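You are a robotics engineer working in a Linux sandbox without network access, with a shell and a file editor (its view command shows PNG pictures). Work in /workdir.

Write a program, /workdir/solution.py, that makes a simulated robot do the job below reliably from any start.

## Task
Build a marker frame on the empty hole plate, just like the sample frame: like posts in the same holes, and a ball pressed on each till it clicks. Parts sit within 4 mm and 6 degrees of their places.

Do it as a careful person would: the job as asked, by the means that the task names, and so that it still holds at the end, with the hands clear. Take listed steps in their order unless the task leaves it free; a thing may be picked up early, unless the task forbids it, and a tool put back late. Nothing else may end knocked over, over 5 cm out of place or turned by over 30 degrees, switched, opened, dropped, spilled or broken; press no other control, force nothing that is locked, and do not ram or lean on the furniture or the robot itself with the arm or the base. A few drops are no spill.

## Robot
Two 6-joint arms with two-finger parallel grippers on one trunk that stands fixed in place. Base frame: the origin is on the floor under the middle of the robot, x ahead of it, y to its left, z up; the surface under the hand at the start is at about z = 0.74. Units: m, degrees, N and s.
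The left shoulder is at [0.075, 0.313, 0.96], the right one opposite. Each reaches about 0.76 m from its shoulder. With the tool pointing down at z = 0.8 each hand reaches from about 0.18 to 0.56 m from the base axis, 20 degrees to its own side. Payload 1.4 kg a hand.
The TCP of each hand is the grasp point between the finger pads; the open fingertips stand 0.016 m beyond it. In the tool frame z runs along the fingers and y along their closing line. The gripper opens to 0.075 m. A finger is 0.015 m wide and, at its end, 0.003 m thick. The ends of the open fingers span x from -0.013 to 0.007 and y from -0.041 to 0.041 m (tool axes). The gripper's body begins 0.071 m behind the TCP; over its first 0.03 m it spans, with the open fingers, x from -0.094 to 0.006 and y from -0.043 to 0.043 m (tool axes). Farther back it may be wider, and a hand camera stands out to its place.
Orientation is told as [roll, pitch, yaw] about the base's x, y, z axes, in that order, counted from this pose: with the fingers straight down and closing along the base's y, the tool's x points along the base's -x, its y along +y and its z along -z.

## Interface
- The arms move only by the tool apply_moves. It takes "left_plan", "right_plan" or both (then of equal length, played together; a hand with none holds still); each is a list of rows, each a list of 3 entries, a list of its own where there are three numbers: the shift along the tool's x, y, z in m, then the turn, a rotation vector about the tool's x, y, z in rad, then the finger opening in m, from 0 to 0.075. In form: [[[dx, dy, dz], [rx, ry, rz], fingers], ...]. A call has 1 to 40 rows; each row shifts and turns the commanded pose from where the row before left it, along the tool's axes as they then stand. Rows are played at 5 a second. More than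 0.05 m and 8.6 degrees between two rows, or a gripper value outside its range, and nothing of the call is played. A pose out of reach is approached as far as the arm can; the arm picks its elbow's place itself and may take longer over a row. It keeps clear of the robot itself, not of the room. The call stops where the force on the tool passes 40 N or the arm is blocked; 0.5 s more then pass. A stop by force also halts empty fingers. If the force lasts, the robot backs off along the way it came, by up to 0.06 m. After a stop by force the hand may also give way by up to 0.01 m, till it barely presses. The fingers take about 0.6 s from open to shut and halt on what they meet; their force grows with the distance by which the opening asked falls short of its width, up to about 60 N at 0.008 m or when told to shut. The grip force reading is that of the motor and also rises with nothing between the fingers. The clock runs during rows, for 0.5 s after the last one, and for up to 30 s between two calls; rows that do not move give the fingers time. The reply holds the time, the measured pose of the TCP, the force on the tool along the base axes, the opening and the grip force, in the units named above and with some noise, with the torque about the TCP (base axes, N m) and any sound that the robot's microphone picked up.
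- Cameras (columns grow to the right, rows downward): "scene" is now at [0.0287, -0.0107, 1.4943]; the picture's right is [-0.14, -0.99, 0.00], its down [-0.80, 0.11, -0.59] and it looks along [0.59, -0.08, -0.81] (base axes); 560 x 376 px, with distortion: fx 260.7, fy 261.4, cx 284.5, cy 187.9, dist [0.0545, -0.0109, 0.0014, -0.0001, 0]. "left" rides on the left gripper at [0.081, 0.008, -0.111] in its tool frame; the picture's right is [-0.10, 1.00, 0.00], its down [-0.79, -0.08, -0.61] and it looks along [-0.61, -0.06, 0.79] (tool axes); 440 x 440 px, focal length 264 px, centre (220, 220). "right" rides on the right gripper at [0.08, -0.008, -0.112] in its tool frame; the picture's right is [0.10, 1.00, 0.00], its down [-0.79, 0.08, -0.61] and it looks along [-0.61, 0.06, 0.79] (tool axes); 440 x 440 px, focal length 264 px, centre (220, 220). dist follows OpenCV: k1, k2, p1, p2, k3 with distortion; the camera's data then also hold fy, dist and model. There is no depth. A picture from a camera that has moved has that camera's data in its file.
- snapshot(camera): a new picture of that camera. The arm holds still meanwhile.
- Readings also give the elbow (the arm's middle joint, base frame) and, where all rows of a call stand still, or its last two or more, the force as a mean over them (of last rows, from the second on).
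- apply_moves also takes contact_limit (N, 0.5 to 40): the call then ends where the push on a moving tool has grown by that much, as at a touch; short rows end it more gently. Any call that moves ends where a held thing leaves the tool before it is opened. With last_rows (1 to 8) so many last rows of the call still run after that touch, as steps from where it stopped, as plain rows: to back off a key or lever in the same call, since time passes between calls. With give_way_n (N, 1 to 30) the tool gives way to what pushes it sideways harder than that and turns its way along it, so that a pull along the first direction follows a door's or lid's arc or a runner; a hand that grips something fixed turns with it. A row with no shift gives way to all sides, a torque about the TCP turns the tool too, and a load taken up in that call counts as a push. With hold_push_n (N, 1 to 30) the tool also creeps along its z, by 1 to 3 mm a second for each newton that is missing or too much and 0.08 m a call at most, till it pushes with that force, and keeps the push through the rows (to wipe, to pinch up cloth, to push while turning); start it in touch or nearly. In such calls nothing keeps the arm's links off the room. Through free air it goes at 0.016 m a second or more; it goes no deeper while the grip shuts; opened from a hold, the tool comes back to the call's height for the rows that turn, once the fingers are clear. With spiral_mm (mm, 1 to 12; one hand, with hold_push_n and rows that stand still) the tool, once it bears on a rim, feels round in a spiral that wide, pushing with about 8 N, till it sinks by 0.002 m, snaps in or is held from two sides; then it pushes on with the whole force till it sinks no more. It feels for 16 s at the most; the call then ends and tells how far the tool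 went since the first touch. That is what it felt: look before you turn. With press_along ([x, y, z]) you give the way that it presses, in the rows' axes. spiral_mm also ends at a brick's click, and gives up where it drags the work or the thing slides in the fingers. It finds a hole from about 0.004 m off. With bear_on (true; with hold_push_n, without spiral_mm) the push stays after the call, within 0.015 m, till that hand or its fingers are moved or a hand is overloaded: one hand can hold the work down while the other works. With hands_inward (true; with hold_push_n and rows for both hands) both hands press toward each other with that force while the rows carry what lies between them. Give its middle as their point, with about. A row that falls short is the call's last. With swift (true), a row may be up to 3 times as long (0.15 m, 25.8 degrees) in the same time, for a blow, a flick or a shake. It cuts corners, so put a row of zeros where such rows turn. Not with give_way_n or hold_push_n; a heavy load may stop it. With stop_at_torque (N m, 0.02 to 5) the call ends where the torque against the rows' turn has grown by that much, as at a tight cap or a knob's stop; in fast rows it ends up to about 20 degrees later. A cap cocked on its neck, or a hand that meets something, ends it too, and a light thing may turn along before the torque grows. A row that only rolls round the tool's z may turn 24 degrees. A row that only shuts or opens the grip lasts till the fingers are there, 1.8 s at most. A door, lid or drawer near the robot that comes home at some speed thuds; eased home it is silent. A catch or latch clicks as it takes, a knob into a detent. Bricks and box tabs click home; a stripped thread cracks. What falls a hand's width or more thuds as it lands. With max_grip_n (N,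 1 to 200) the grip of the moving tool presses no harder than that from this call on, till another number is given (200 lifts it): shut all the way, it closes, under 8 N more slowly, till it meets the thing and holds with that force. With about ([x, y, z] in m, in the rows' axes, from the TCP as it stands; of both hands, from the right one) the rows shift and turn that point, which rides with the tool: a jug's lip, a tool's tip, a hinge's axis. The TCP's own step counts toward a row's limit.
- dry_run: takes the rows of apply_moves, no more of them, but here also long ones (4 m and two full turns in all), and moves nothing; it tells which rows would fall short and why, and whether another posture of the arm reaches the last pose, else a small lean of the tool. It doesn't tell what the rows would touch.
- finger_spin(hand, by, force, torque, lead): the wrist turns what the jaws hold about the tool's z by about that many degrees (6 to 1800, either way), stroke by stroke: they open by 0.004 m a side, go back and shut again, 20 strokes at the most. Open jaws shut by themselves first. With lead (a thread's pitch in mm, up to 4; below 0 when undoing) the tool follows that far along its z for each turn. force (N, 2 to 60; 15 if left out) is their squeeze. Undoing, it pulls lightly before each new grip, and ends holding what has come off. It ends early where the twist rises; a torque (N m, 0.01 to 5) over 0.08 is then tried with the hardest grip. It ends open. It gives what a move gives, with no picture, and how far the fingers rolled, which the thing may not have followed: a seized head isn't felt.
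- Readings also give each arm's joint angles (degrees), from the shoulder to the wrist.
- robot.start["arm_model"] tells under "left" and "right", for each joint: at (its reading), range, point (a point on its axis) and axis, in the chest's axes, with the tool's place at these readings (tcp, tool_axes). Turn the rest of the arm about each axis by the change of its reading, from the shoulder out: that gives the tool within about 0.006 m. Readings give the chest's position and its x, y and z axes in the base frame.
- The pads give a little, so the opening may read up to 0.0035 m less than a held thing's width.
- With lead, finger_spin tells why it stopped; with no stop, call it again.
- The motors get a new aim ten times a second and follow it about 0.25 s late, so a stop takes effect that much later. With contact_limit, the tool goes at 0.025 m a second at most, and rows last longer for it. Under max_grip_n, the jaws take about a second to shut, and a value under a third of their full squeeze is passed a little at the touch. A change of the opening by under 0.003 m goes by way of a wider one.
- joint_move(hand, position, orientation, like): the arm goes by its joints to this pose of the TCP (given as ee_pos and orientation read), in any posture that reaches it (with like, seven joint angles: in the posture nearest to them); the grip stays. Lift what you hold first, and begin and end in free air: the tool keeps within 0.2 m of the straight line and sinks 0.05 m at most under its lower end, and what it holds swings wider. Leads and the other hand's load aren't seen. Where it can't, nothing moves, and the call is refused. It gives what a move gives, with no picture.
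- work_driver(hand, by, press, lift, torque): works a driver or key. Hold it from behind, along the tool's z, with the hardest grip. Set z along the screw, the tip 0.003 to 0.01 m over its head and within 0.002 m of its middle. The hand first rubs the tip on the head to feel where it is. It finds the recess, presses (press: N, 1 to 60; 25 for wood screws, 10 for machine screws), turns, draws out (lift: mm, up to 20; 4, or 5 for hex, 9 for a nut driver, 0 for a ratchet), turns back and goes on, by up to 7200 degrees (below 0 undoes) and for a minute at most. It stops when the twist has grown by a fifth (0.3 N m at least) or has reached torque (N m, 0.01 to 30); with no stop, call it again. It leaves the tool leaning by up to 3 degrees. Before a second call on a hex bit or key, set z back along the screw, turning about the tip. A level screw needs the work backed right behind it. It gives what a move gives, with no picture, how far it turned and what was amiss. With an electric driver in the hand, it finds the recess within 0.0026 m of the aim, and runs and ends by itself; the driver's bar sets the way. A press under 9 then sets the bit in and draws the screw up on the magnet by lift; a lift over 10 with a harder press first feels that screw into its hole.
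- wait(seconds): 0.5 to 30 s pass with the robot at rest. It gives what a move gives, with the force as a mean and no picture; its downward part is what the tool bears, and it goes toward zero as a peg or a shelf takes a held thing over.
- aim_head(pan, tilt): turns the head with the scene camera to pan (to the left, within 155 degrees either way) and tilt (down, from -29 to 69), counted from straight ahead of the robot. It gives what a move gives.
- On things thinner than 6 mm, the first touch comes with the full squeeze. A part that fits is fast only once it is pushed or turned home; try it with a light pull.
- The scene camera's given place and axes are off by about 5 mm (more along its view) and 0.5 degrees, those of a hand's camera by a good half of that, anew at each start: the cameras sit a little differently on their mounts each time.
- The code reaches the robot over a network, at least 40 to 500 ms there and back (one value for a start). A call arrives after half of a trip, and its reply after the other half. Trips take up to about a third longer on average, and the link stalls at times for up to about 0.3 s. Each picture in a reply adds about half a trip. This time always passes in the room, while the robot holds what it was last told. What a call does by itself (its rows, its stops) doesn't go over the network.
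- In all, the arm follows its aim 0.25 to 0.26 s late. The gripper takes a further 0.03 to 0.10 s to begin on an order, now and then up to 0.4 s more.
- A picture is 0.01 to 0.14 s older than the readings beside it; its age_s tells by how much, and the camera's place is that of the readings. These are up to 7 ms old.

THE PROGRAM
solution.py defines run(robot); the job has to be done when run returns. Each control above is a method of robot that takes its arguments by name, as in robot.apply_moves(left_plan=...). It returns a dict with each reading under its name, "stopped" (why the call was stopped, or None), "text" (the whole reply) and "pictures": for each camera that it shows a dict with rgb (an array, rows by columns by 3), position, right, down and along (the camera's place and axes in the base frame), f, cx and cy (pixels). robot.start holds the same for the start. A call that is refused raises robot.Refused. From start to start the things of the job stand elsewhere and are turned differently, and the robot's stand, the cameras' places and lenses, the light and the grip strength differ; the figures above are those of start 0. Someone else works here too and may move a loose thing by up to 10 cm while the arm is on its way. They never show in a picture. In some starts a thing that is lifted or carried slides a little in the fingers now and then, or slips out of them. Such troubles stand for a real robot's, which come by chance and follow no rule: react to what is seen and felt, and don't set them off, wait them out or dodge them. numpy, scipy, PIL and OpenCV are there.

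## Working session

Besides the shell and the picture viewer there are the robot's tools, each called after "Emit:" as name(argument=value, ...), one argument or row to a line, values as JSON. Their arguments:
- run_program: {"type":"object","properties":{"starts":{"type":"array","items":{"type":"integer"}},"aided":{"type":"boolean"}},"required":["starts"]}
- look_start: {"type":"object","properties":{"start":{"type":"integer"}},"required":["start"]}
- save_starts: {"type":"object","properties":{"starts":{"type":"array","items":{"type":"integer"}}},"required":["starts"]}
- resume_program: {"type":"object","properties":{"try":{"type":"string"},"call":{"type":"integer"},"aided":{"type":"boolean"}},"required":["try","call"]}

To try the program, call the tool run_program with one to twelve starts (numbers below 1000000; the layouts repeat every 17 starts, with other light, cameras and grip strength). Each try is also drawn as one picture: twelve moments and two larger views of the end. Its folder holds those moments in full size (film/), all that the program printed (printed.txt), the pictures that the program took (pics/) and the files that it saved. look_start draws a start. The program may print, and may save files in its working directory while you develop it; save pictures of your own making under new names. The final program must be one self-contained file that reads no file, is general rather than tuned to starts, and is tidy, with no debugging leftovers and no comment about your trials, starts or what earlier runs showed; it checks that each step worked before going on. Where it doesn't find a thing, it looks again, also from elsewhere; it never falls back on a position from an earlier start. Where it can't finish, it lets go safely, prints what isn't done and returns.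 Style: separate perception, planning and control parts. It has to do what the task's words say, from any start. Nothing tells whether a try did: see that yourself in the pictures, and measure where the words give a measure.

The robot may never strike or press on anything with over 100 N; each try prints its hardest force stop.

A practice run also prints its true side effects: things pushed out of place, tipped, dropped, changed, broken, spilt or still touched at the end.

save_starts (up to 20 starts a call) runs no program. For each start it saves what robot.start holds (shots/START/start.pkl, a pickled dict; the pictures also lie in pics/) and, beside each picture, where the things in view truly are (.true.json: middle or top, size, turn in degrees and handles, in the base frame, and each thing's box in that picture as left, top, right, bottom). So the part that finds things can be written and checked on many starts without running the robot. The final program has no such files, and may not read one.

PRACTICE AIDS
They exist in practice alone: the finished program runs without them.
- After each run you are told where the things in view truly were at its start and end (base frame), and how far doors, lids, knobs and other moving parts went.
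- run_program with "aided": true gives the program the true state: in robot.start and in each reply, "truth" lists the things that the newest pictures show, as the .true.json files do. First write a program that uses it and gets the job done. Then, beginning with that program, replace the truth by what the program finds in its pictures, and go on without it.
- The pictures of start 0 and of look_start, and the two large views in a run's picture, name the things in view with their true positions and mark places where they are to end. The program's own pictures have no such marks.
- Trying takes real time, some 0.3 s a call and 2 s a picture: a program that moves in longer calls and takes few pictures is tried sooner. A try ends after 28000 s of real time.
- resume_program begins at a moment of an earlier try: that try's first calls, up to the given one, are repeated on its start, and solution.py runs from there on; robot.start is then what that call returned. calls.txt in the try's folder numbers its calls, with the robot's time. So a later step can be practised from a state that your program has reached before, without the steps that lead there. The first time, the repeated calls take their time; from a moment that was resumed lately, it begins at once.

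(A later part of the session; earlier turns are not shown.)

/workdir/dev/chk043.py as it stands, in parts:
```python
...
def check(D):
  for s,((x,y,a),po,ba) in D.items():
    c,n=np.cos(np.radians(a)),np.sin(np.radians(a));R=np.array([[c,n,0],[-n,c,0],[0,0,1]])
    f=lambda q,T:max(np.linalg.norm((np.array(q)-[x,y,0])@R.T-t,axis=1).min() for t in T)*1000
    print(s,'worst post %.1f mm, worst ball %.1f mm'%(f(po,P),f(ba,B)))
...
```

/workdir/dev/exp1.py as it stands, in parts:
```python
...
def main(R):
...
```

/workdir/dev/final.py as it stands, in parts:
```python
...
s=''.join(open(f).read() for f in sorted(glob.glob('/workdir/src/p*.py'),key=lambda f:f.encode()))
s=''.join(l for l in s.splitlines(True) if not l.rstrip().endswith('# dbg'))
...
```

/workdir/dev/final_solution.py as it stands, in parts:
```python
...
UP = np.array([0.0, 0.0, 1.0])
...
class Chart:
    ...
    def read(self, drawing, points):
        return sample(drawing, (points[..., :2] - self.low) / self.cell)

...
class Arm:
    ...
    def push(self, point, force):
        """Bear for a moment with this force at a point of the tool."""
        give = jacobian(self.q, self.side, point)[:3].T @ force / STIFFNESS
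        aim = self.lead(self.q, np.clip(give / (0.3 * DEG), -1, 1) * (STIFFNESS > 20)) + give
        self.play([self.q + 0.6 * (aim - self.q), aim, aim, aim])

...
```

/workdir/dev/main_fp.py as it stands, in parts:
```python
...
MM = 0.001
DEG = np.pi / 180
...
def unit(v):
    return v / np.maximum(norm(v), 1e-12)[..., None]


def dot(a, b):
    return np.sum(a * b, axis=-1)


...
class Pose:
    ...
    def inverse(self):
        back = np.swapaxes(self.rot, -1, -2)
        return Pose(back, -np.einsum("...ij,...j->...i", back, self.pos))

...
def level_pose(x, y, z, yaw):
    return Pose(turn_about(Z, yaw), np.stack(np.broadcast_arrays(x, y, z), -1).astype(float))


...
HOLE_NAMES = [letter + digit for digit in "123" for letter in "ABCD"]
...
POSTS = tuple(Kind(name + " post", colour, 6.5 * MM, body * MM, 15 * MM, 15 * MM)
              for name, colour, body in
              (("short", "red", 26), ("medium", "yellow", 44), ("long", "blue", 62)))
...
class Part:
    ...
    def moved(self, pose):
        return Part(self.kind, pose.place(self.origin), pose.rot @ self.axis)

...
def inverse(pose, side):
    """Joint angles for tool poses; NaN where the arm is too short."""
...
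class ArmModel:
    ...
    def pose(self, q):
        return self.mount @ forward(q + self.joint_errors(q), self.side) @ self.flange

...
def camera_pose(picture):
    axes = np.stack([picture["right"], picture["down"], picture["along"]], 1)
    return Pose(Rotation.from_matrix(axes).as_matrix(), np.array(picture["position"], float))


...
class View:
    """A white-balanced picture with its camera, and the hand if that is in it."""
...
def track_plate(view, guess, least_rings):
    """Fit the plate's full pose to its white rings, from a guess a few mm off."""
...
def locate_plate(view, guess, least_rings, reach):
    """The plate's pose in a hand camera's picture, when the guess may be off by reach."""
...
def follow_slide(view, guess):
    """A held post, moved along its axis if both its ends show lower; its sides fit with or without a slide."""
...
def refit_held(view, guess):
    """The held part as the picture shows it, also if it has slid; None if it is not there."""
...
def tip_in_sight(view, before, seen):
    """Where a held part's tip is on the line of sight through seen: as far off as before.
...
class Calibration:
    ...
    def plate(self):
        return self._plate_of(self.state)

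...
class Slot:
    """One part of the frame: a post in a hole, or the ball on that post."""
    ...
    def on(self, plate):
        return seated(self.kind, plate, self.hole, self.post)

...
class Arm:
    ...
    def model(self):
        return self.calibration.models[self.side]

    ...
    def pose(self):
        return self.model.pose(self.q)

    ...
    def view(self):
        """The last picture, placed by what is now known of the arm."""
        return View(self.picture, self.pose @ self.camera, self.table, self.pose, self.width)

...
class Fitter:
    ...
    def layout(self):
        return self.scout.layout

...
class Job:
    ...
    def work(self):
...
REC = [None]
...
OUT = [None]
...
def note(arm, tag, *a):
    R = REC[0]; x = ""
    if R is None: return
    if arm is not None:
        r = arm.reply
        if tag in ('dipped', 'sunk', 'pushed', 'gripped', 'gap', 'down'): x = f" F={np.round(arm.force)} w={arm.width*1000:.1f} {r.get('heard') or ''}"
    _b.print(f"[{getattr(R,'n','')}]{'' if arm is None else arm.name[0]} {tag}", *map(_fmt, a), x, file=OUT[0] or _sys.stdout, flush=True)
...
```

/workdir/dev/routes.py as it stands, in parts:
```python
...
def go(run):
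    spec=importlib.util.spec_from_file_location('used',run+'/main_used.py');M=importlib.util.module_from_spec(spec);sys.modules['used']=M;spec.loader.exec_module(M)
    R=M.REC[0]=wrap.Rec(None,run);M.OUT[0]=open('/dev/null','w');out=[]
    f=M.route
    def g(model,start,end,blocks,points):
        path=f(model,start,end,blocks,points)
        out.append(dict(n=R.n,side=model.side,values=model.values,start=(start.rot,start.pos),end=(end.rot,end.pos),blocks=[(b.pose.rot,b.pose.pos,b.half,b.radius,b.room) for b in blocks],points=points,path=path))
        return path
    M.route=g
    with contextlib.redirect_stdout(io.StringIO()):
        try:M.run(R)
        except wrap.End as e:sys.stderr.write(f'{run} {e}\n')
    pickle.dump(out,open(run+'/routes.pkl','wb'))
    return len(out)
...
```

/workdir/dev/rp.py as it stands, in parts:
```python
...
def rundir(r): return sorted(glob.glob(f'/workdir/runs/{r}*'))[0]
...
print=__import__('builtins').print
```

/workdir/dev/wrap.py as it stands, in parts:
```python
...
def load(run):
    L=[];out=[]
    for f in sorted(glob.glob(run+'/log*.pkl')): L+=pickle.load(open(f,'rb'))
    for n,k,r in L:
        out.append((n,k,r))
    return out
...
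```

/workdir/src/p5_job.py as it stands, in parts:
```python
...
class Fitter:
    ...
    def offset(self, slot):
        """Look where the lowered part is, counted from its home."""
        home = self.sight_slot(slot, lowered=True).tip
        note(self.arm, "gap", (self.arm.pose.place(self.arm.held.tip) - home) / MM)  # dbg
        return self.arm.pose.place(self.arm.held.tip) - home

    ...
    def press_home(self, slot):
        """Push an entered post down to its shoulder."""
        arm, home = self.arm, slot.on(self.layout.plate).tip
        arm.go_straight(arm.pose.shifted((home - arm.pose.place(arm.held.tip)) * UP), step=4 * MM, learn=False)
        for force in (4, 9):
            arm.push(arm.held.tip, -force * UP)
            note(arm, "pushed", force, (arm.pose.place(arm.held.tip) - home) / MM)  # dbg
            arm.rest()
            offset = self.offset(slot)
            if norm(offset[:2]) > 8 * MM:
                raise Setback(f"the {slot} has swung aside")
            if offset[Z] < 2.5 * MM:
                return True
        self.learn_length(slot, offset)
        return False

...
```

View /workdir/dev/v/m.png

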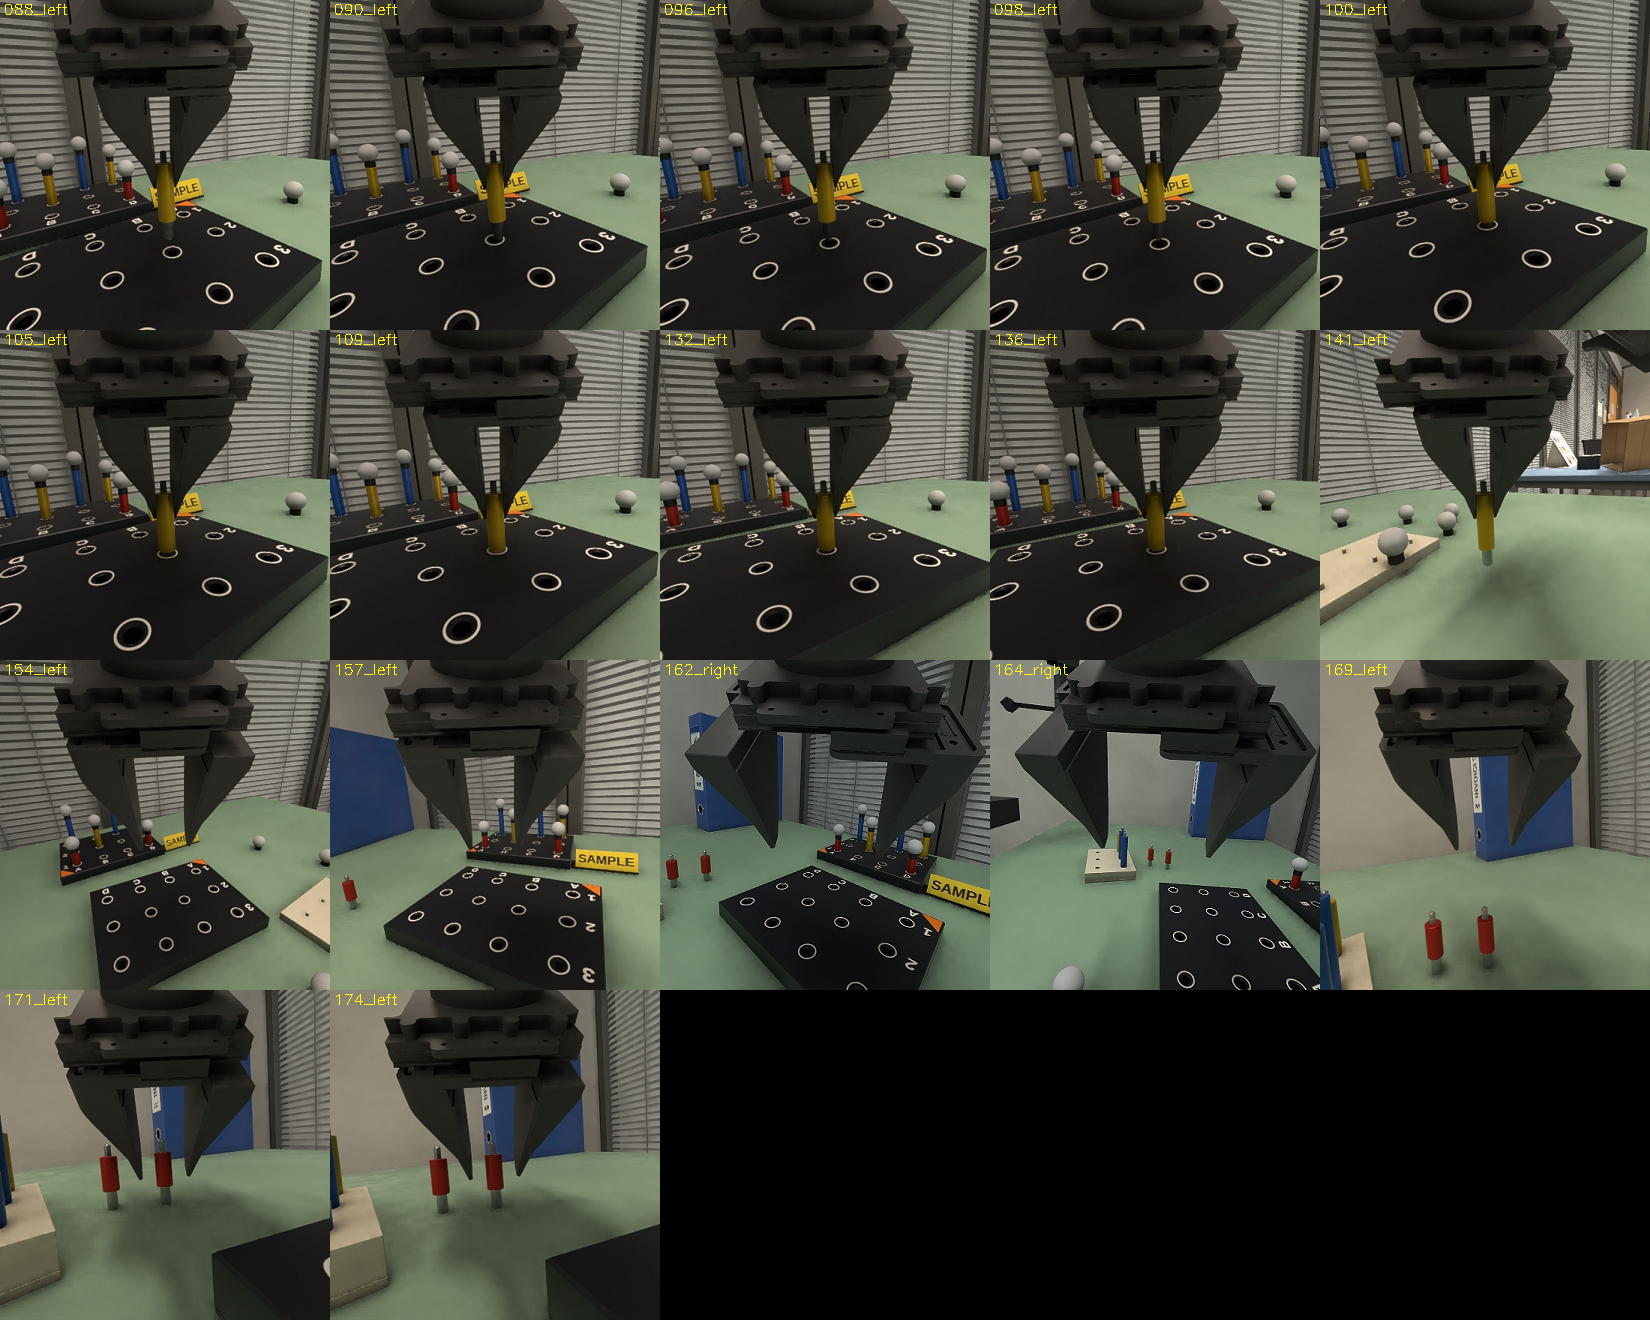

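```bash
cd /workdir && cat > dev/t_3404.py <<'EOF'
import sys,json,importlib.util;sys.path.insert(0,'/workdir/dev')
from rp import *
R=main.REC[0]=wrap.Rec(None,rundir('050_start3404'),92); main.OUT[0]=open('/dev/null','w')
job=Job(R)
try: job.work()
except wrap.End as e: print(e)
main.REC[0]=None
arm=job.scout.arms[1]; held=arm.held; plate=job.scout.layout.plate; slot=Slot(POSTS[1],HOLE_NAMES.index('B2'),POSTS[1])
for n in (100,105,109,132,136):
    p=json.load(open(f'/workdir/runs/049_start3404/pics/{n}_left.json')); p['rgb']=cv2.imread(f'/workdir/runs/049_start3404/pics/{n}_left.png')[...,::-1].copy()
    tool=arm.model.pose(inverse(camera_pose(p)@arm.given_camera.inverse(),1)); view=View(p,tool@arm.camera,arm.table,tool,0.0117)
    pl=plate if n<130 else level_pose(plate.pos[0]-0.035,plate.pos[1]+0.011,plate.pos[2],plate.yaw-7*DEG)
    sight=track_plate(view,pl,2) or locate_plate(view,pl,4,15*MM)
    guess=follow_slide(view,held.moved(tool));part=refit_held(view,guess)
    tip=tip_in_sight(view,guess.tip,part.tip); held=replace(guess,origin=guess.origin+tip-guess.tip).moved(tool.inverse())
    off=tip-slot.on(sight.pose).tip; ray=unit(tip-view.eye)
    print(n,off/MM,'height on the hole axis %.1f'%((off[Z]-ray[Z]*dot(off[:2],ray[:2])/dot(ray[:2],ray[:2]))/MM))
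EOF
time python3 dev/t_3404.py; grep -n "stopped\|joint_move" runs/049_start3409/calls.txt | sed -n 18,40p | tr '\n' '|'
```

```text
end of log
100 [ 0.03 -0.06  3.97] height on the hole axis 4.0
105 [ 0.44 -0.13  2.43] height on the hole axis 2.7
109 [ 0.14  0.01 -0.92] height on the hole axis -0.9
132 [-3.29  1.27  3.36] height on the hole axis 1.4
136 [-3.13  1.35  2.88] height on the hole axis 1.0
268:268 549.7 s joint_move|270:270 552.7 s joint_move|277:277 573.8 s joint_move|283:283 594.0 s joint_move|319:319 663.0 s joint_move|342:342 714.3 s joint_move|352:352 740.0 s joint_move|379:379 793.4 s joint_move|394:394 832.0 s joint_move|410:410 876.8 s joint_move|436:436 924.7 s joint_move|462:462 976.0 s joint_move|469:469 996.3 s joint_move|474:474 1010.5 s joint_move|476:476 1018.4 s joint_move|
real	0m14.627s
user	0m14.572s
sys	0m0.316s
```

```bash
cd /workdir && python3 - <<'EOF'
p='src/p5_job.py';s=open(p).read()
old='''        for force in (4, 9):
            arm.push(arm.held.tip, -force * UP)'''
new='''        for force, slack in ((4, 2.5 * MM), (9, 4.5 * MM)):
            arm.push(arm.held.tip, -force * UP)'''
assert old in s; s=s.replace(old,new)
old='''            if offset[Z] < 2.5 * MM:
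                return True
        self.learn_length'''
new='''            if offset[Z] < slack:
                return True
        self.learn_length'''
assert old in s; s=s.replace(old,new)
open(p,'w').write(s)
EOF
bash dev/build.sh; python3 dev/final.py; cp dev/final_solution.py dev/final_052.py; cp -r src dev/src_v11; cp dev/final_052.py solution.py; python3 -m py_compile solution.py && diff dev/final_047.py solution.py; python3 -m pyflakes solution.py 2>&1 | head; grep -c "note(" solution.py
```

```text
2735 lines; longest 119
1075a1076,1096
> HELD_DOUBT = Doubt((3 * MM, 1 * MM, 3 * MM), (1 * DEG, 0.5 * DEG))
> 
> 
> def follow_slide(view, guess):
>     """A held post, moved along its axis if both its ends show lower; its sides fit with or without a slide."""
>     def fit(slide):
>         return fit_part(view, replace(guess, origin=guess.at(-slide)), HELD_DOUBT, view.tool.rot[:, Y])
> 
>     post, agreement = fit(0.0)
>     if agreement < 0.9:
>         slid, best = max(map(fit, np.arange(5, 26, 4) * MM), key=lambda found: found[1])
>         post = slid if best > max(agreement + 0.12, 0.7) else post
>     slides = []
>     for height in (0.0, guess.kind.body):
>         ray = unit(post.at(height) - view.eye)
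>         aslant = ray * dot(guess.axis, ray) - guess.axis
>         shift = dot(post.at(height) - guess.at(height), unit(aslant))
>         slides.append(shift / norm(aslant) if shift > 3 * MM and norm(aslant) > 0.3 else 0.0)
>     return replace(guess, origin=guess.at(-slides[0])) if min(slides) else guess
> 
> 
1079c1100
<     part, agreement = fit_part(view, guess, Doubt((3 * MM, 1 * MM, 3 * MM), (1 * DEG, 0.5 * DEG)), sideways)
---
>     part, agreement = fit_part(view, guess, HELD_DOUBT, sideways)
2371a2393,2394
>         if guess.kind is not BALL:
>             guess = follow_slide(view, guess)
2461c2484
<         for force in (4, 9):
---
>         for force, slack in ((4, 2.5 * MM), (9, 4.5 * MM)):
2465c2488,2490
<             if offset[Z] < 2.5 * MM:
---
>             if norm(offset[:2]) > 8 * MM:
>                 raise Setback(f"the {slot} has swung aside")
>             if offset[Z] < slack:
python3.13: No module named pyflakes
0
```

Emit:
run_program(
  starts=[5100,5101,5102,5103,5104,5105,5106,5107,5108,5109,5110,5111],
)

```text
start 5100: the program ran to its end; ended at 702 s after 390 calls; force stops 0; side effects: none; picture: runs/052_start5100/film.png
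truly, at the start (base frame, m): hole plate middle [0.501, 0.048, 0.75], turned -36.0 degrees; short post middle [0.348, 0.238, 0.765], turned -143.0 degrees; short post middle [0.47, 0.349, 0.765], turned -22.0 degrees; long post middle [0.525, 0.211, 0.788], turned -87.0 degrees; marker ball middle [0.408, -0.104, 0.756], turned 20.0 degrees; marker ball middle [0.518, -0.107, 0.756], turned -175.0 degrees; marker ball middle [0.636, -0.2, 0.756], turned 129.0 degrees; marker ball middle [0.409, -0.27, 0.756], turned -151.0 degrees; marker ball middle [0.532, -0.297, 0.756], turned -126.0 degrees; marker ball middle [0.431, -0.174, 0.756], turned -30.0 degrees; post holder middle [0.498, 0.252, 0.75], turned -87.0 degrees; ball holder middle [0.525, -0.19, 0.748], turned -90.0 degrees
truly, at the end (base frame, m): hole plate middle [0.501, 0.048, 0.75], turned -36.0 degrees; short post middle [0.417, 0.052, 0.77], turned -167.0 degrees; short post middle [0.538, -0.036, 0.77], turned -64.0 degrees; medium post middle [0.486, 0.064, 0.779], turned -111.0 degrees; medium post middle [0.597, 0.045, 0.779], turned -58.0 degrees; long post middle [0.476, 0.133, 0.788], turned -58.0 degrees; long post middle [0.556, 0.075, 0.788], turned -105.0 degrees; marker ball middle [0.556, 0.075, 0.838], turned 45.0 degrees; marker ball middle [0.538, -0.036, 0.802], turned 132.0 degrees; marker ball middle [0.475, 0.133, 0.838], turned 165.0 degrees; marker ball middle [0.486, 0.064, 0.82], turned -116.0 degrees; marker ball middle [0.417, 0.052, 0.802], turned -78.0 degrees; marker ball middle [0.597, 0.045, 0.82], turned 5.0 degrees; post holder middle [0.498, 0.252, 0.75], turned -87.0 degrees; ball holder middle [0.525, -0.19, 0.748], turned -90.0 degrees
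The frame is complete.

start 5101: the program ran to its end; ended at 853 s after 448 calls; force stops 0; side effects: none; picture: runs/052_start5101/film.png
truly, at the start (base frame, m): hole plate middle [0.435, -0.064, 0.75], turned 37.0 degrees; short post middle [0.339, 0.226, 0.765], turned -83.0 degrees; short post middle [0.695, 0.077, 0.765], turned 48.0 degrees; medium post middle [0.499, 0.182, 0.779], turned -79.0 degrees; medium post middle [0.54, 0.232, 0.779], turned -79.0 degrees; long post middle [0.555, 0.15, 0.788], turned -79.0 degrees; long post middle [0.548, 0.191, 0.788], turned -79.0 degrees; marker ball middle [0.409, -0.234, 0.756], turned 143.0 degrees; marker ball middle [0.614, 0.007, 0.756], turned 144.0 degrees; marker ball middle [0.642, -0.282, 0.756], turned -94.0 degrees; marker ball middle [0.427, -0.373, 0.756], turned 178.0 degrees; marker ball middle [0.483, -0.352, 0.768], turned 137.0 degrees; marker ball middle [0.52, -0.195, 0.755], turned 61.0 degrees; ball holder middle [0.509, -0.293, 0.748], turned -96.0 degrees; post holder middle [0.523, 0.186, 0.75], turned -79.0 degrees
truly, at the end (base frame, m): hole plate middle [0.435, -0.064, 0.75], turned 37.0 degrees; short post middle [0.406, -0.144, 0.77], turned -101.0 degrees; short post middle [0.526, -0.054, 0.77], turned 25.0 degrees; medium post middle [0.466, 0.026, 0.779], turned -109.0 degrees; medium post middle [0.416, -0.074, 0.779], turned -122.0 degrees; long post middle [0.346, -0.064, 0.788], turned -139.0 degrees; long post middle [0.426, -0.004, 0.788], turned -74.0 degrees; marker ball middle [0.406, -0.144, 0.802], turned 161.0 degrees; marker ball middle [0.526, -0.054, 0.802], turned 137.0 degrees; marker ball middle [0.466, 0.026,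 0.82], turned -41.0 degrees; marker ball middle [0.416, -0.074, 0.82], turned -140.0 degrees; marker ball middle [0.346, -0.064, 0.838], turned 174.0 degrees; marker ball middle [0.426, -0.004, 0.838], turned 80.0 degrees; ball holder middle [0.509, -0.293, 0.748], turned -96.0 degrees; post holder middle [0.523, 0.186, 0.75], turned -79.0 degrees
The frame is complete.

start 5102: the program ran to its end; ended at 762 s after 394 calls; force stops 0; side effects: none; picture: runs/052_start5102/film.png
truly, at the start (base frame, m): hole plate middle [0.395, 0.0, 0.75], turned 173.0 degrees; short post middle [0.57, 0.095, 0.765], turned -63.0 degrees; short post middle [0.389, 0.15, 0.765], turned -135.0 degrees; medium post middle [0.404, 0.254, 0.779], turned -65.0 degrees; medium post middle [0.432, 0.313, 0.779], turned -65.0 degrees; long post middle [0.467, 0.237, 0.788], turned -65.0 degrees; long post middle [0.449, 0.275, 0.788], turned -65.0 degrees; marker ball middle [0.618, -0.139, 0.756], turned -52.0 degrees; marker ball middle [0.446, -0.214, 0.756], turned 100.0 degrees; marker ball middle [0.509, -0.316, 0.756], turned 146.0 degrees; marker ball middle [0.49, 0.125, 0.756], turned -116.0 degrees; marker ball middle [0.627, 0.025, 0.756], turned 179.0 degrees; marker ball middle [0.574, -0.276, 0.756], turned 61.0 degrees; post holder middle [0.427, 0.264, 0.75], turned -65.0 degrees; ball holder middle [0.525, -0.19, 0.748], turned -90.0 degrees
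truly, at the end (base frame, m): hole plate middle [0.395, 0.0, 0.75], turned 173.0 degrees; short post middle [0.471, 0.036, 0.77], turned -70.0 degrees; short post middle [0.323, 0.055, 0.77], turned -152.0 degrees; medium post middle [0.415, -0.007, 0.779], turned -114.0 degrees; medium post middle [0.309, -0.044, 0.779], turned -66.0 degrees; long post middle [0.359, -0.05, 0.788], turned -85.0 degrees; long post middle [0.458, -0.063, 0.788], turned -102.0 degrees; marker ball middle [0.458, -0.063, 0.838], turned -35.0 degrees; marker ball middle [0.359, -0.05, 0.838], turned 123.0 degrees; marker ball middle [0.415, -0.007, 0.82], turned -172.0 degrees; marker ball middle [0.309, -0.044, 0.82], turned -141.0 degrees; marker ball middle [0.472, 0.036, 0.802], turned 160.0 degrees; marker ball middle [0.323, 0.055, 0.802], turned 133.0 degrees; post holder middle [0.427, 0.265, 0.75], turned -65.0 degrees; ball holder middle [0.525, -0.19, 0.748], turned -90.0 degrees
The frame is complete.

start 5103: the program ran to its end; ended at 830 s after 459 calls; force stops 0; side effects: none; picture: runs/052_start5103/film.png
truly, at the start (base frame, m): hole plate middle [0.406, -0.125, 0.75], turned -14.0 degrees; short post middle [0.559, -0.111, 0.765], turned -168.0 degrees; short post middle [0.573, 0.086, 0.765], turned 152.0 degrees; medium post middle [0.406, 0.101, 0.779], turned -98.0 degrees; medium post middle [0.461, 0.136, 0.779], turned -98.0 degrees; long post middle [0.449, 0.052, 0.788], turned -98.0 degrees; long post middle [0.455, 0.094, 0.788], turned -98.0 degrees; marker ball middle [0.636, -0.067, 0.756], turned 159.0 degrees; marker ball middle [0.608, -0.431, 0.756], turned 103.0 degrees; marker ball middle [0.454, -0.274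, 0.756], turned 67.0 degrees; marker ball middle [0.433, -0.402, 0.756], turned 163.0 degrees; marker ball middle [0.603, -0.013, 0.756], turned 148.0 degrees; marker ball middle [0.666, -0.185, 0.751], turned -1.0 degrees; post holder middle [0.431, 0.098, 0.75], turned -98.0 degrees; ball holder middle [0.579, -0.33, 0.748], turned -80.0 degrees
truly, at the end (base frame, m): hole plate middle [0.406, -0.125, 0.75], turned -14.0 degrees; short post middle [0.472, -0.188, 0.77], turned -169.0 degrees; short post middle [0.326, -0.153, 0.77], turned 134.0 degrees; medium post middle [0.496, -0.091, 0.779], turned -99.0 degrees; medium post middle [0.387, -0.116, 0.779], turned -116.0 degrees; long post middle [0.35, -0.056, 0.788], turned -93.0 degrees; long post middle [0.447, -0.079, 0.788], turned -73.0 degrees; marker ball middle [0.387, -0.116, 0.82], turned 154.0 degrees; marker ball middle [0.496, -0.091, 0.82], turned 140.0 degrees; marker ball middle [0.326, -0.153, 0.802], turned 91.0 degrees; marker ball middle [0.35, -0.056, 0.838], turned -143.0 degrees; marker ball middle [0.447, -0.079, 0.838], turned 135.0 degrees; marker ball middle [0.472, -0.188, 0.802], turned -33.0 degrees; ball holder middle [0.579, -0.33, 0.748], turned -80.0 degrees; post holder middle [0.431, 0.097, 0.75], turned -98.0 degrees
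The frame is complete.

start 5104: the program ran to its end; ended at 830 s after 487 calls; force stops 0; side effects: none; picture: runs/052_start5104/film.png
truly, at the start (base frame, m): hole plate middle [0.658, 0.059, 0.75], turned 95.0 degrees; short post middle [0.577, 0.273, 0.765], turned 83.0 degrees; short post middle [0.539, 0.286, 0.765], turned 159.0 degrees; medium post middle [0.425, 0.262, 0.779], turned -77.0 degrees; medium post middle [0.464, 0.314, 0.779], turned -77.0 degrees; long post middle [0.483, 0.232, 0.788], turned -77.0 degrees; long post middle [0.474, 0.273, 0.788], turned -77.0 degrees; marker ball middle [0.459, -0.132, 0.768], turned 74.0 degrees; marker ball middle [0.583, -0.235, 0.756], turned -31.0 degrees; marker ball middle [0.465, -0.004, 0.756], turned 177.0 degrees; marker ball middle [0.686, -0.18, 0.756], turned 92.0 degrees; marker ball middle [0.482, -0.224, 0.756], turned -28.0 degrees; marker ball middle [0.512, -0.267, 0.756], turned 97.0 degrees; post holder middle [0.449, 0.267, 0.75], turned -77.0 degrees
truly, at the end (base frame, m): hole plate middle [0.625, 0.069, 0.75], turned 88.0 degrees; short post middle [0.669, -0.003, 0.77], turned -12.0 degrees; short post middle [0.674, 0.147, 0.77], turned 149.0 degrees; medium post middle [0.621, 0.048, 0.779], turned -97.0 degrees; medium post middle [0.574, 0.15, 0.779], turned -23.0 degrees; long post middle [0.573, 0.1, 0.788], turned -89.0 degrees; long post middle [0.569, 0.0, 0.788], turned -77.0 degrees; marker ball middle [0.675, 0.146, 0.802], turned 105.0 degrees; marker ball middle [0.573, 0.1, 0.838], turned 4.0 degrees; marker ball middle [0.575, 0.15, 0.82], turned 178.0 degrees; marker ball middle [0.569, 0.0, 0.838], turned 110.0 degrees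; marker ball middle [0.669, -0.003, 0.802], turned 3.0 degrees; marker ball middle [0.621, 0.048, 0.82], turned 121.0 degrees; post holder middle [0.449, 0.267, 0.75], turned -77.0 degrees; ball holder middle [0.503, -0.121, 0.748], turned -85.0 degrees
The frame is complete.

start 5105: the program ran to its end; ended at 830 s after 412 calls; force stops 0; side effects: none; picture: runs/052_start5105/film.png
truly, at the start (base frame, m): hole plate middle [0.531, 0.088, 0.75], turned -85.0 degrees; short post middle [0.656, 0.112, 0.765], turned 112.0 degrees; short post middle [0.489, 0.421, 0.765], turned 137.0 degrees; medium post middle [0.437, 0.329, 0.779], turned -108.0 degrees; medium post middle [0.498, 0.354, 0.779], turned -108.0 degrees; long post middle [0.472, 0.274, 0.788], turned -108.0 degrees; long post middle [0.485, 0.314, 0.788], turned -108.0 degrees; marker ball middle [0.429, -0.232, 0.768], turned -156.0 degrees; marker ball middle [0.491, -0.281, 0.756], turned 158.0 degrees; marker ball middle [0.416, 0.091, 0.756], turned 83.0 degrees; marker ball middle [0.405, -0.035, 0.751], turned -79.0 degrees; marker ball middle [0.629, -0.154, 0.756], turned -169.0 degrees; ball holder middle [0.434, -0.17, 0.748], turned -82.0 degrees; post holder middle [0.461, 0.321, 0.75], turned -108.0 degrees
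truly, at the end (base frame, m): hole plate middle [0.531, 0.088, 0.75], turned -85.0 degrees; short post middle [0.492, 0.006, 0.77], turned 95.0 degrees; short post middle [0.479, 0.155, 0.77], turned 101.0 degrees; medium post middle [0.533, 0.11, 0.779], turned -132.0 degrees; medium post middle [0.591, 0.014, 0.779], turned -73.0 degrees; long post middle [0.587, 0.064, 0.788], turned 170.0 degrees; long post middle [0.579, 0.163, 0.788], turned -120.0 degrees; marker ball middle [0.492, 0.006, 0.802], turned -132.0 degrees; marker ball middle [0.587, 0.064, 0.838], turned -122.0 degrees; marker ball middle [0.479, 0.155, 0.802], turned -159.0 degrees; marker ball middle [0.533, 0.11, 0.82], turned 88.0 degrees; marker ball middle [0.579, 0.163, 0.838], turned 58.0 degrees; marker ball middle [0.591, 0.014, 0.82], turned -139.0 degrees; post holder middle [0.461, 0.322, 0.75], turned -108.0 degrees; ball holder middle [0.434, -0.17, 0.748], turned -82.0 degrees
The frame is complete.

start 5106: the program ran to its end; ended at 807 s after 437 calls; force stops 0; side effects: none; picture: runs/052_start5106/film.png
truly, at the start (base frame, m): hole plate middle [0.555, 0.048, 0.75], turned -95.0 degrees; short post middle [0.62, 0.238, 0.765], turned 6.0 degrees; short post middle [0.408, 0.008, 0.765], turned 49.0 degrees; medium post middle [0.472, 0.288, 0.779], turned -74.0 degrees; medium post middle [0.508, 0.342, 0.779], turned -74.0 degrees; long post middle [0.532, 0.261, 0.788], turned -74.0 degrees; long post middle [0.52, 0.301, 0.788], turned -74.0 degrees; marker ball middle [0.43, 0.166, 0.756], turned 20.0 degrees; marker ball middle [0.487, -0.288, 0.756], turned 118.0 degrees; marker ball middle [0.555, -0.268, 0.756], turned 105.0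 degrees; marker ball middle [0.401, 0.066, 0.756], turned -26.0 degrees; marker ball middle [0.538, -0.133, 0.768], turned 93.0 degrees; marker ball middle [0.622, -0.127, 0.756], turned -178.0 degrees; ball holder middle [0.525, -0.19, 0.748], turned -90.0 degrees; post holder middle [0.496, 0.294, 0.75], turned -74.0 degrees
truly, at the end (base frame, m): hole plate middle [0.555, 0.048, 0.75], turned -95.0 degrees; short post middle [0.502, -0.027, 0.77], turned -24.0 degrees; short post middle [0.515, 0.122, 0.77], turned 67.0 degrees; medium post middle [0.561, 0.068, 0.779], turned -98.0 degrees; medium post middle [0.602, -0.036, 0.779], turned -86.0 degrees; long post middle [0.615, 0.114, 0.788], turned -92.0 degrees; long post middle [0.606, 0.014, 0.788], turned -80.0 degrees; marker ball middle [0.561, 0.068, 0.82], turned 15.0 degrees; marker ball middle [0.606, 0.014, 0.838], turned 141.0 degrees; marker ball middle [0.502, -0.027, 0.802], turned 58.0 degrees; marker ball middle [0.515, 0.122, 0.802], turned -14.0 degrees; marker ball middle [0.615, 0.114, 0.838], turned 117.0 degrees; marker ball middle [0.602, -0.036, 0.82], turned -118.0 degrees; post holder middle [0.496, 0.294, 0.75], turned -74.0 degrees; ball holder middle [0.525, -0.19, 0.748], turned -90.0 degrees
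the ball has moved
The frame is complete.

start 5107: the program ran to its end; ended at 946 s after 504 calls; force stops 0; side effects: none; picture: runs/052_start5107/film.png
truly, at the start (base frame, m): hole plate middle [0.431, 0.03, 0.75], turned -178.0 degrees; short post middle [0.405, 0.277, 0.765], turned 18.0 degrees; short post middle [0.447, 0.299, 0.765], turned -92.0 degrees; medium post middle [0.524, 0.222, 0.779], turned -115.0 degrees; medium post middle [0.587, 0.24, 0.779], turned -115.0 degrees; long post middle [0.552, 0.163, 0.788], turned -115.0 degrees; long post middle [0.569, 0.202, 0.788], turned -115.0 degrees; marker ball middle [0.487, -0.056, 0.752], turned 81.0 degrees; marker ball middle [0.525, -0.106, 0.756], turned 104.0 degrees; marker ball middle [0.586, -0.145, 0.756], turned 75.0 degrees; marker ball middle [0.618, -0.288, 0.756], turned 50.0 degrees; marker ball middle [0.636, -0.232, 0.756], turned -62.0 degrees; marker ball middle [0.346, -0.119, 0.756], turned -1.0 degrees; post holder middle [0.546, 0.212, 0.75], turned -115.0 degrees; ball holder middle [0.419, -0.14, 0.748], turned -81.0 degrees
truly, at the end (base frame, m): hole plate middle [0.431, 0.03, 0.75], turned -178.0 degrees; short post middle [0.5, 0.079, 0.77], turned -6.0 degrees; short post middle [0.35, 0.073, 0.77], turned -129.0 degrees; medium post middle [0.354, -0.027, 0.779], turned -151.0 degrees; medium post middle [0.452, 0.027, 0.779], turned -139.0 degrees; long post middle [0.503, -0.021, 0.788], turned -174.0 degrees; long post middle [0.404, -0.025, 0.788], turned 168.0 degrees; marker ball middle [0.35, 0.073, 0.802], turned -21.0 degrees; marker ball middle [0.404, -0.025, 0.838], turned 115.0 degrees; marker ball middle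 [0.503, -0.021, 0.838], turned 87.0 degrees; marker ball middle [0.452, 0.027, 0.82], turned 86.0 degrees; marker ball middle [0.5, 0.079, 0.802], turned -50.0 degrees; marker ball middle [0.354, -0.027, 0.82], turned 27.0 degrees; ball holder middle [0.419, -0.14, 0.748], turned -81.0 degrees; post holder middle [0.546, 0.212, 0.75], turned -114.0 degrees
The frame is complete.

start 5108: the program ran to its end; ended at 834 s after 465 calls; force stops 0; side effects: none; picture: runs/052_start5108/film.png
truly, at the start (base frame, m): hole plate middle [0.546, -0.042, 0.75], turned -91.0 degrees; short post middle [0.44, 0.317, 0.765], turned -148.0 degrees; short post middle [0.402, 0.329, 0.765], turned 112.0 degrees; medium post middle [0.474, 0.198, 0.779], turned -122.0 degrees; medium post middle [0.539, 0.207, 0.779], turned -122.0 degrees; long post middle [0.494, 0.135, 0.788], turned -122.0 degrees; long post middle [0.517, 0.171, 0.788], turned -122.0 degrees; marker ball middle [0.419, -0.054, 0.756], turned -118.0 degrees; marker ball middle [0.435, -0.255, 0.756], turned -164.0 degrees; marker ball middle [0.626, -0.274, 0.756], turned 155.0 degrees; marker ball middle [0.564, -0.375, 0.756], turned -124.0 degrees; marker ball middle [0.447, -0.19, 0.756], turned -54.0 degrees; marker ball middle [0.521, -0.249, 0.768], turned -68.0 degrees; post holder middle [0.495, 0.184, 0.75], turned -122.0 degrees; ball holder middle [0.535, -0.263, 0.748], turned -92.0 degrees
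truly, at the end (base frame, m): hole plate middle [0.546, -0.042, 0.75], turned -91.0 degrees; short post middle [0.501, 0.03, 0.77], turned 83.0 degrees; short post middle [0.498, -0.12, 0.77], turned 64.0 degrees; medium post middle [0.598, -0.122, 0.779], turned -153.0 degrees; medium post middle [0.55, -0.021, 0.779], turned -139.0 degrees; long post middle [0.599, -0.072, 0.788], turned -140.0 degrees; long post middle [0.601, 0.028, 0.788], turned 177.0 degrees; marker ball middle [0.501, 0.03, 0.802], turned -111.0 degrees; marker ball middle [0.55, -0.021, 0.82], turned -139.0 degrees; marker ball middle [0.598, -0.122, 0.82], turned 179.0 degrees; marker ball middle [0.599, -0.072, 0.838], turned -70.0 degrees; marker ball middle [0.601, 0.028, 0.838], turned -30.0 degrees; marker ball middle [0.498, -0.12, 0.802], turned -50.0 degrees; ball holder middle [0.535, -0.263, 0.748], turned -92.0 degrees; post holder middle [0.495, 0.183, 0.75], turned -122.0 degrees
the left arm was stopped: stopped in row 14 (left hand): the held thing left the tool; the commanded pose is now the measured one
The frame is complete.

start 5109: the program ran to its end; ended at 899 s after 456 calls; force stops 0; side effects: none; picture: runs/052_start5109/film.png
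truly, at the start (base frame, m): hole plate middle [0.459, 0.076, 0.75], turned 0.0 degrees; short post middle [0.657, 0.291, 0.765], turned -54.0 degrees; short post middle [0.689, 0.188, 0.765], turned 109.0 degrees; medium post middle [0.515, 0.251, 0.779], turned -85.0 degrees; medium post middle [0.561, 0.297, 0.779], turned -85.0 degrees; long post middle [0.568, 0.213, 0.788], turned -85.0 degrees; long post middle [0.564, 0.255, 0.788], turned -85.0 degrees; marker ball middle [0.438, -0.306, 0.756], turned 91.0 degrees; marker ball middle [0.44, -0.18, 0.756], turned -43.0 degrees; marker ball middle [0.558, -0.314, 0.756], turned 87.0 degrees; marker ball middle [0.56, -0.212, 0.751], turned 119.0 degrees; marker ball middle [0.644, 0.007, 0.756], turned 94.0 degrees; marker ball middle [0.413, -0.038, 0.756], turned -121.0 degrees; post holder middle [0.54, 0.253, 0.75], turned -85.0 degrees; ball holder middle [0.513, -0.161, 0.748], turned -114.0 degrees
truly, at the end (base frame, m): hole plate middle [0.459, 0.076, 0.75], turned 0.0 degrees; short post middle [0.538, 0.03, 0.77], turned -78.0 degrees; short post middle [0.388, 0.03, 0.77], turned 85.0 degrees; medium post middle [0.438, 0.08, 0.779], turned -108.0 degrees; medium post middle [0.538, 0.129, 0.779], turned -37.0 degrees; long post middle [0.388, 0.129, 0.788], turned -104.0 degrees; long post middle [0.488, 0.129, 0.788], turned -62.0 degrees; marker ball middle [0.538, 0.03, 0.802], turned 127.0 degrees; marker ball middle [0.388, 0.03, 0.802], turned 23.0 degrees; marker ball middle [0.388, 0.13, 0.838], turned 141.0 degrees; marker ball middle [0.438, 0.08, 0.82], turned -154.0 degrees; marker ball middle [0.538, 0.129, 0.82], turned 94.0 degrees; marker ball middle [0.488, 0.129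, 0.838], turned -98.0 degrees; post holder middle [0.539, 0.253, 0.75], turned -85.0 degrees; ball holder middle [0.512, -0.161, 0.748], turned -114.0 degrees
The frame is complete.

start 5110: the program ran to its end; ended at 788 s after 424 calls; force stops 0; side effects: none; picture: runs/052_start5110/film.png
truly, at the start (base frame, m): hole plate middle [0.485, 0.078, 0.75], turned 93.0 degrees; short post middle [0.555, 0.412, 0.765], turned -41.0 degrees; short post middle [0.591, 0.25, 0.765], turned -140.0 degrees; medium post middle [0.428, 0.311, 0.779], turned -121.0 degrees; medium post middle [0.493, 0.321, 0.779], turned -121.0 degrees; long post middle [0.449, 0.249, 0.788], turned -121.0 degrees; long post middle [0.471, 0.285, 0.788], turned -121.0 degrees; marker ball middle [0.499, -0.127, 0.768], turned 91.0 degrees; marker ball middle [0.623, -0.119, 0.756], turned -11.0 degrees; marker ball middle [0.5, -0.223, 0.756], turned 48.0 degrees; marker ball middle [0.606, 0.0, 0.756], turned 112.0 degrees; marker ball middle [0.42, -0.167, 0.756], turned 131.0 degrees; marker ball middle [0.651, -0.205, 0.751], turned -143.0 degrees; post holder middle [0.449, 0.298, 0.75], turned -121.0 degrees; ball holder middle [0.514, -0.137, 0.748], turned -82.0 degrees
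truly, at the end (base frame, m): hole plate middle [0.485, 0.078, 0.75], turned 93.0 degrees; short post middle [0.527, 0.158, 0.77], turned -70.0 degrees; short post middle [0.534, 0.009, 0.77], turned 167.0 degrees; medium post middle [0.482, 0.056, 0.779], turned -134.0 degrees; medium post middle [0.427, 0.154, 0.779], turned -163.0 degrees; long post middle [0.434, 0.004, 0.788], turned -151.0 degrees; long post middle [0.429, 0.104, 0.788], turned -162.0 degrees; marker ball middle [0.434, 0.004, 0.838], turned 109.0 degrees; marker ball middle [0.427, 0.154, 0.82], turned 18.0 degrees; marker ball middle [0.429, 0.104, 0.838], turned 19.0 degrees; marker ball middle [0.534, 0.009, 0.802], turned 130.0 degrees; marker ball middle [0.482, 0.056, 0.82], turned 142.0 degrees; marker ball middle [0.527, 0.158, 0.802], turned 38.0 degrees; post holder middle [0.449, 0.298, 0.75], turned -121.0 degrees; ball holder middle [0.514, -0.137, 0.748], turned -82.0 degrees
The frame is complete.

start 5111: the program ran to its end; ended at 745 s after 409 calls; force stops 0; side effects: none; picture: runs/052_start5111/film.png
truly, at the start (base frame, m): hole plate middle [0.555, 0.087, 0.75], turned -83.0 degrees; short post middle [0.386, 0.403, 0.765], turned 104.0 degrees; short post middle [0.416, -0.012, 0.765], turned 74.0 degrees; medium post middle [0.387, 0.29, 0.779], turned -65.0 degrees; medium post middle [0.414, 0.349, 0.779], turned -65.0 degrees; long post middle [0.45, 0.273, 0.788], turned -65.0 degrees; long post middle [0.432, 0.311, 0.788], turned -65.0 degrees; marker ball middle [0.601, -0.063, 0.756], turned 12.0 degrees; marker ball middle [0.412, 0.187, 0.756], turned -174.0 degrees; marker ball middle [0.523, -0.055, 0.756], turned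 -64.0 degrees; marker ball middle [0.443, -0.125, 0.756], turned -105.0 degrees; marker ball middle [0.634, -0.116, 0.756], turned -9.0 degrees; marker ball middle [0.413, -0.179, 0.756], turned -128.0 degrees; post holder middle [0.409, 0.3, 0.75], turned -65.0 degrees; ball holder middle [0.525, -0.14, 0.748], turned -90.0 degrees
truly, at the end (base frame, m): hole plate middle [0.555, 0.087, 0.75], turned -83.0 degrees; short post middle [0.5, 0.152, 0.77], turned 67.0 degrees; short post middle [0.519, 0.003, 0.77], turned 69.0 degrees; medium post middle [0.556, 0.109, 0.779], turned -85.0 degrees; medium post middle [0.618, 0.016, 0.779], turned -77.0 degrees; long post middle [0.599, 0.164, 0.788], turned -77.0 degrees; long post middle [0.612, 0.065, 0.788], turned -77.0 degrees; marker ball middle [0.519, 0.003, 0.802], turned 23.0 degrees; marker ball middle [0.5, 0.152, 0.802], turned 160.0 degrees; marker ball middle [0.556, 0.109, 0.82], turned -99.0 degrees; marker ball middle [0.599, 0.164, 0.838], turned -69.0 degrees; marker ball middle [0.618, 0.016, 0.82], turned -3.0 degrees; marker ball middle [0.612, 0.065, 0.838], turned -104.0 degrees; post holder middle [0.41, 0.301, 0.75], turned -66.0 degrees; ball holder middle [0.525, -0.14, 0.748], turned -90.0 degrees
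the ball has moved
The frame is complete.
```

```bash
cd /workdir && cmp solution.py dev/final_052.py && echo "solution.py is the validated file" && cat > dev/chk052.py <<'EOF'
from chk043 import check
D={
5100:((.501,.048,-36),[(.417,.052,.77),(.538,-.036,.77),(.486,.064,.779),(.597,.045,.779),(.476,.133,.788),(.556,.075,.788)],[(.556,.075,.838),(.538,-.036,.802),(.475,.133,.838),(.486,.064,.82),(.417,.052,.802),(.597,.045,.82)]),
5101:((.435,-.064,37),[(.406,-.144,.77),(.526,-.054,.77),(.466,.026,.779),(.416,-.074,.779),(.346,-.064,.788),(.426,-.004,.788)],[(.406,-.144,.802),(.526,-.054,.802),(.466,.026,.82),(.416,-.074,.82),(.346,-.064,.838),(.426,-.004,.838)]),
5102:((.395,0,173),[(.471,.036,.77),(.323,.055,.77),(.415,-.007,.779),(.309,-.044,.779),(.359,-.05,.788),(.458,-.063,.788)],[(.458,-.063,.838),(.359,-.05,.838),(.415,-.007,.82),(.309,-.044,.82),(.472,.036,.802),(.323,.055,.802)]),
5103:((.406,-.125,-14),[(.472,-.188,.77),(.326,-.153,.77),(.496,-.091,.779),(.387,-.116,.779),(.35,-.056,.788),(.447,-.079,.788)],[(.387,-.116,.82),(.496,-.091,.82),(.326,-.153,.802),(.35,-.056,.838),(.447,-.079,.838),(.472,-.188,.802)]),
5104:((.625,.069,88),[(.669,-.003,.77),(.674,.147,.77),(.621,.048,.779),(.574,.15,.779),(.573,.1,.788),(.569,0,.788)],[(.675,.146,.802),(.573,.1,.838),(.575,.15,.82),(.569,0,.838),(.669,-.003,.802),(.621,.048,.82)]),
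5105:((.531,.088,-85),[(.492,.006,.77),(.479,.155,.77),(.533,.11,.779),(.591,.014,.779),(.587,.064,.788),(.579,.163,.788)],[(.492,.006,.802),(.587,.064,.838),(.479,.155,.802),(.533,.11,.82),(.579,.163,.838),(.591,.014,.82)]),
5106:((.555,.048,-95),[(.502,-.027,.77),(.515,.122,.77),(.561,.068,.779),(.602,-.036,.779),(.615,.114,.788),(.606,.014,.788)],[(.561,.068,.82),(.606,.014,.838),(.502,-.027,.802),(.515,.122,.802),(.615,.114,.838),(.602,-.036,.82)]),
5107:((.431,.03,-178),[(.5,.079,.77),(.35,.073,.77),(.354,-.027,.779),(.452,.027,.779),(.503,-.021,.788),(.404,-.025,.788)],[(.35,.073,.802),(.404,-.025,.838),(.503,-.021,.838),(.452,.027,.82),(.5,.079,.802),(.354,-.027,.82)]),
5108:((.546,-.042,-91),[(.501,.03,.77),(.498,-.12,.77),(.598,-.122,.779),(.55,-.021,.779),(.599,-.072,.788),(.601,.028,.788)],[(.501,.03,.802),(.55,-.021,.82),(.598,-.122,.82),(.599,-.072,.838),(.601,.028,.838),(.498,-.12,.802)]),
5109:((.459,.076,0),[(.538,.03,.77),(.388,.03,.77),(.438,.08,.779),(.538,.129,.779),(.388,.129,.788),(.488,.129,.788)],[(.538,.03,.802),(.388,.03,.802),(.388,.13,.838),(.438,.08,.82),(.538,.129,.82),(.488,.129,.838)]),
5110:((.485,.078,93),[(.527,.158,.77),(.534,.009,.77),(.482,.056,.779),(.427,.154,.779),(.434,.004,.788),(.429,.104,.788)],[(.434,.004,.838),(.427,.154,.82),(.429,.104,.838),(.534,.009,.802),(.482,.056,.82),(.527,.158,.802)]),
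5111:((.555,.087,-83),[(.5,.152,.77),(.519,.003,.77),(.556,.109,.779),(.618,.016,.779),(.599,.164,.788),(.612,.065,.788)],[(.519,.003,.802),(.5,.152,.802),(.556,.109,.82),(.599,.164,.838),(.618,.016,.82),(.612,.065,.838)]),
}
check(D)
EOF
cd dev && python3 chk052.py
```

```text
solution.py is the validated file
5100 worst post 0.8 mm, worst ball 0.7 mm
5101 worst post 0.8 mm, worst ball 0.8 mm
5102 worst post 1.2 mm, worst ball 1.4 mm
5103 worst post 0.9 mm, worst ball 0.9 mm
5104 worst post 1.0 mm, worst ball 1.3 mm
5105 worst post 0.7 mm, worst ball 0.7 mm
5106 worst post 0.8 mm, worst ball 0.8 mm
5107 worst post 1.0 mm, worst ball 1.0 mm
5108 worst post 0.7 mm, worst ball 0.7 mm
5109 worst post 1.0 mm, worst ball 1.0 mm
5110 worst post 1.3 mm, worst ball 1.3 mm
5111 worst post 0.9 mm, worst ball 0.9 mm
```

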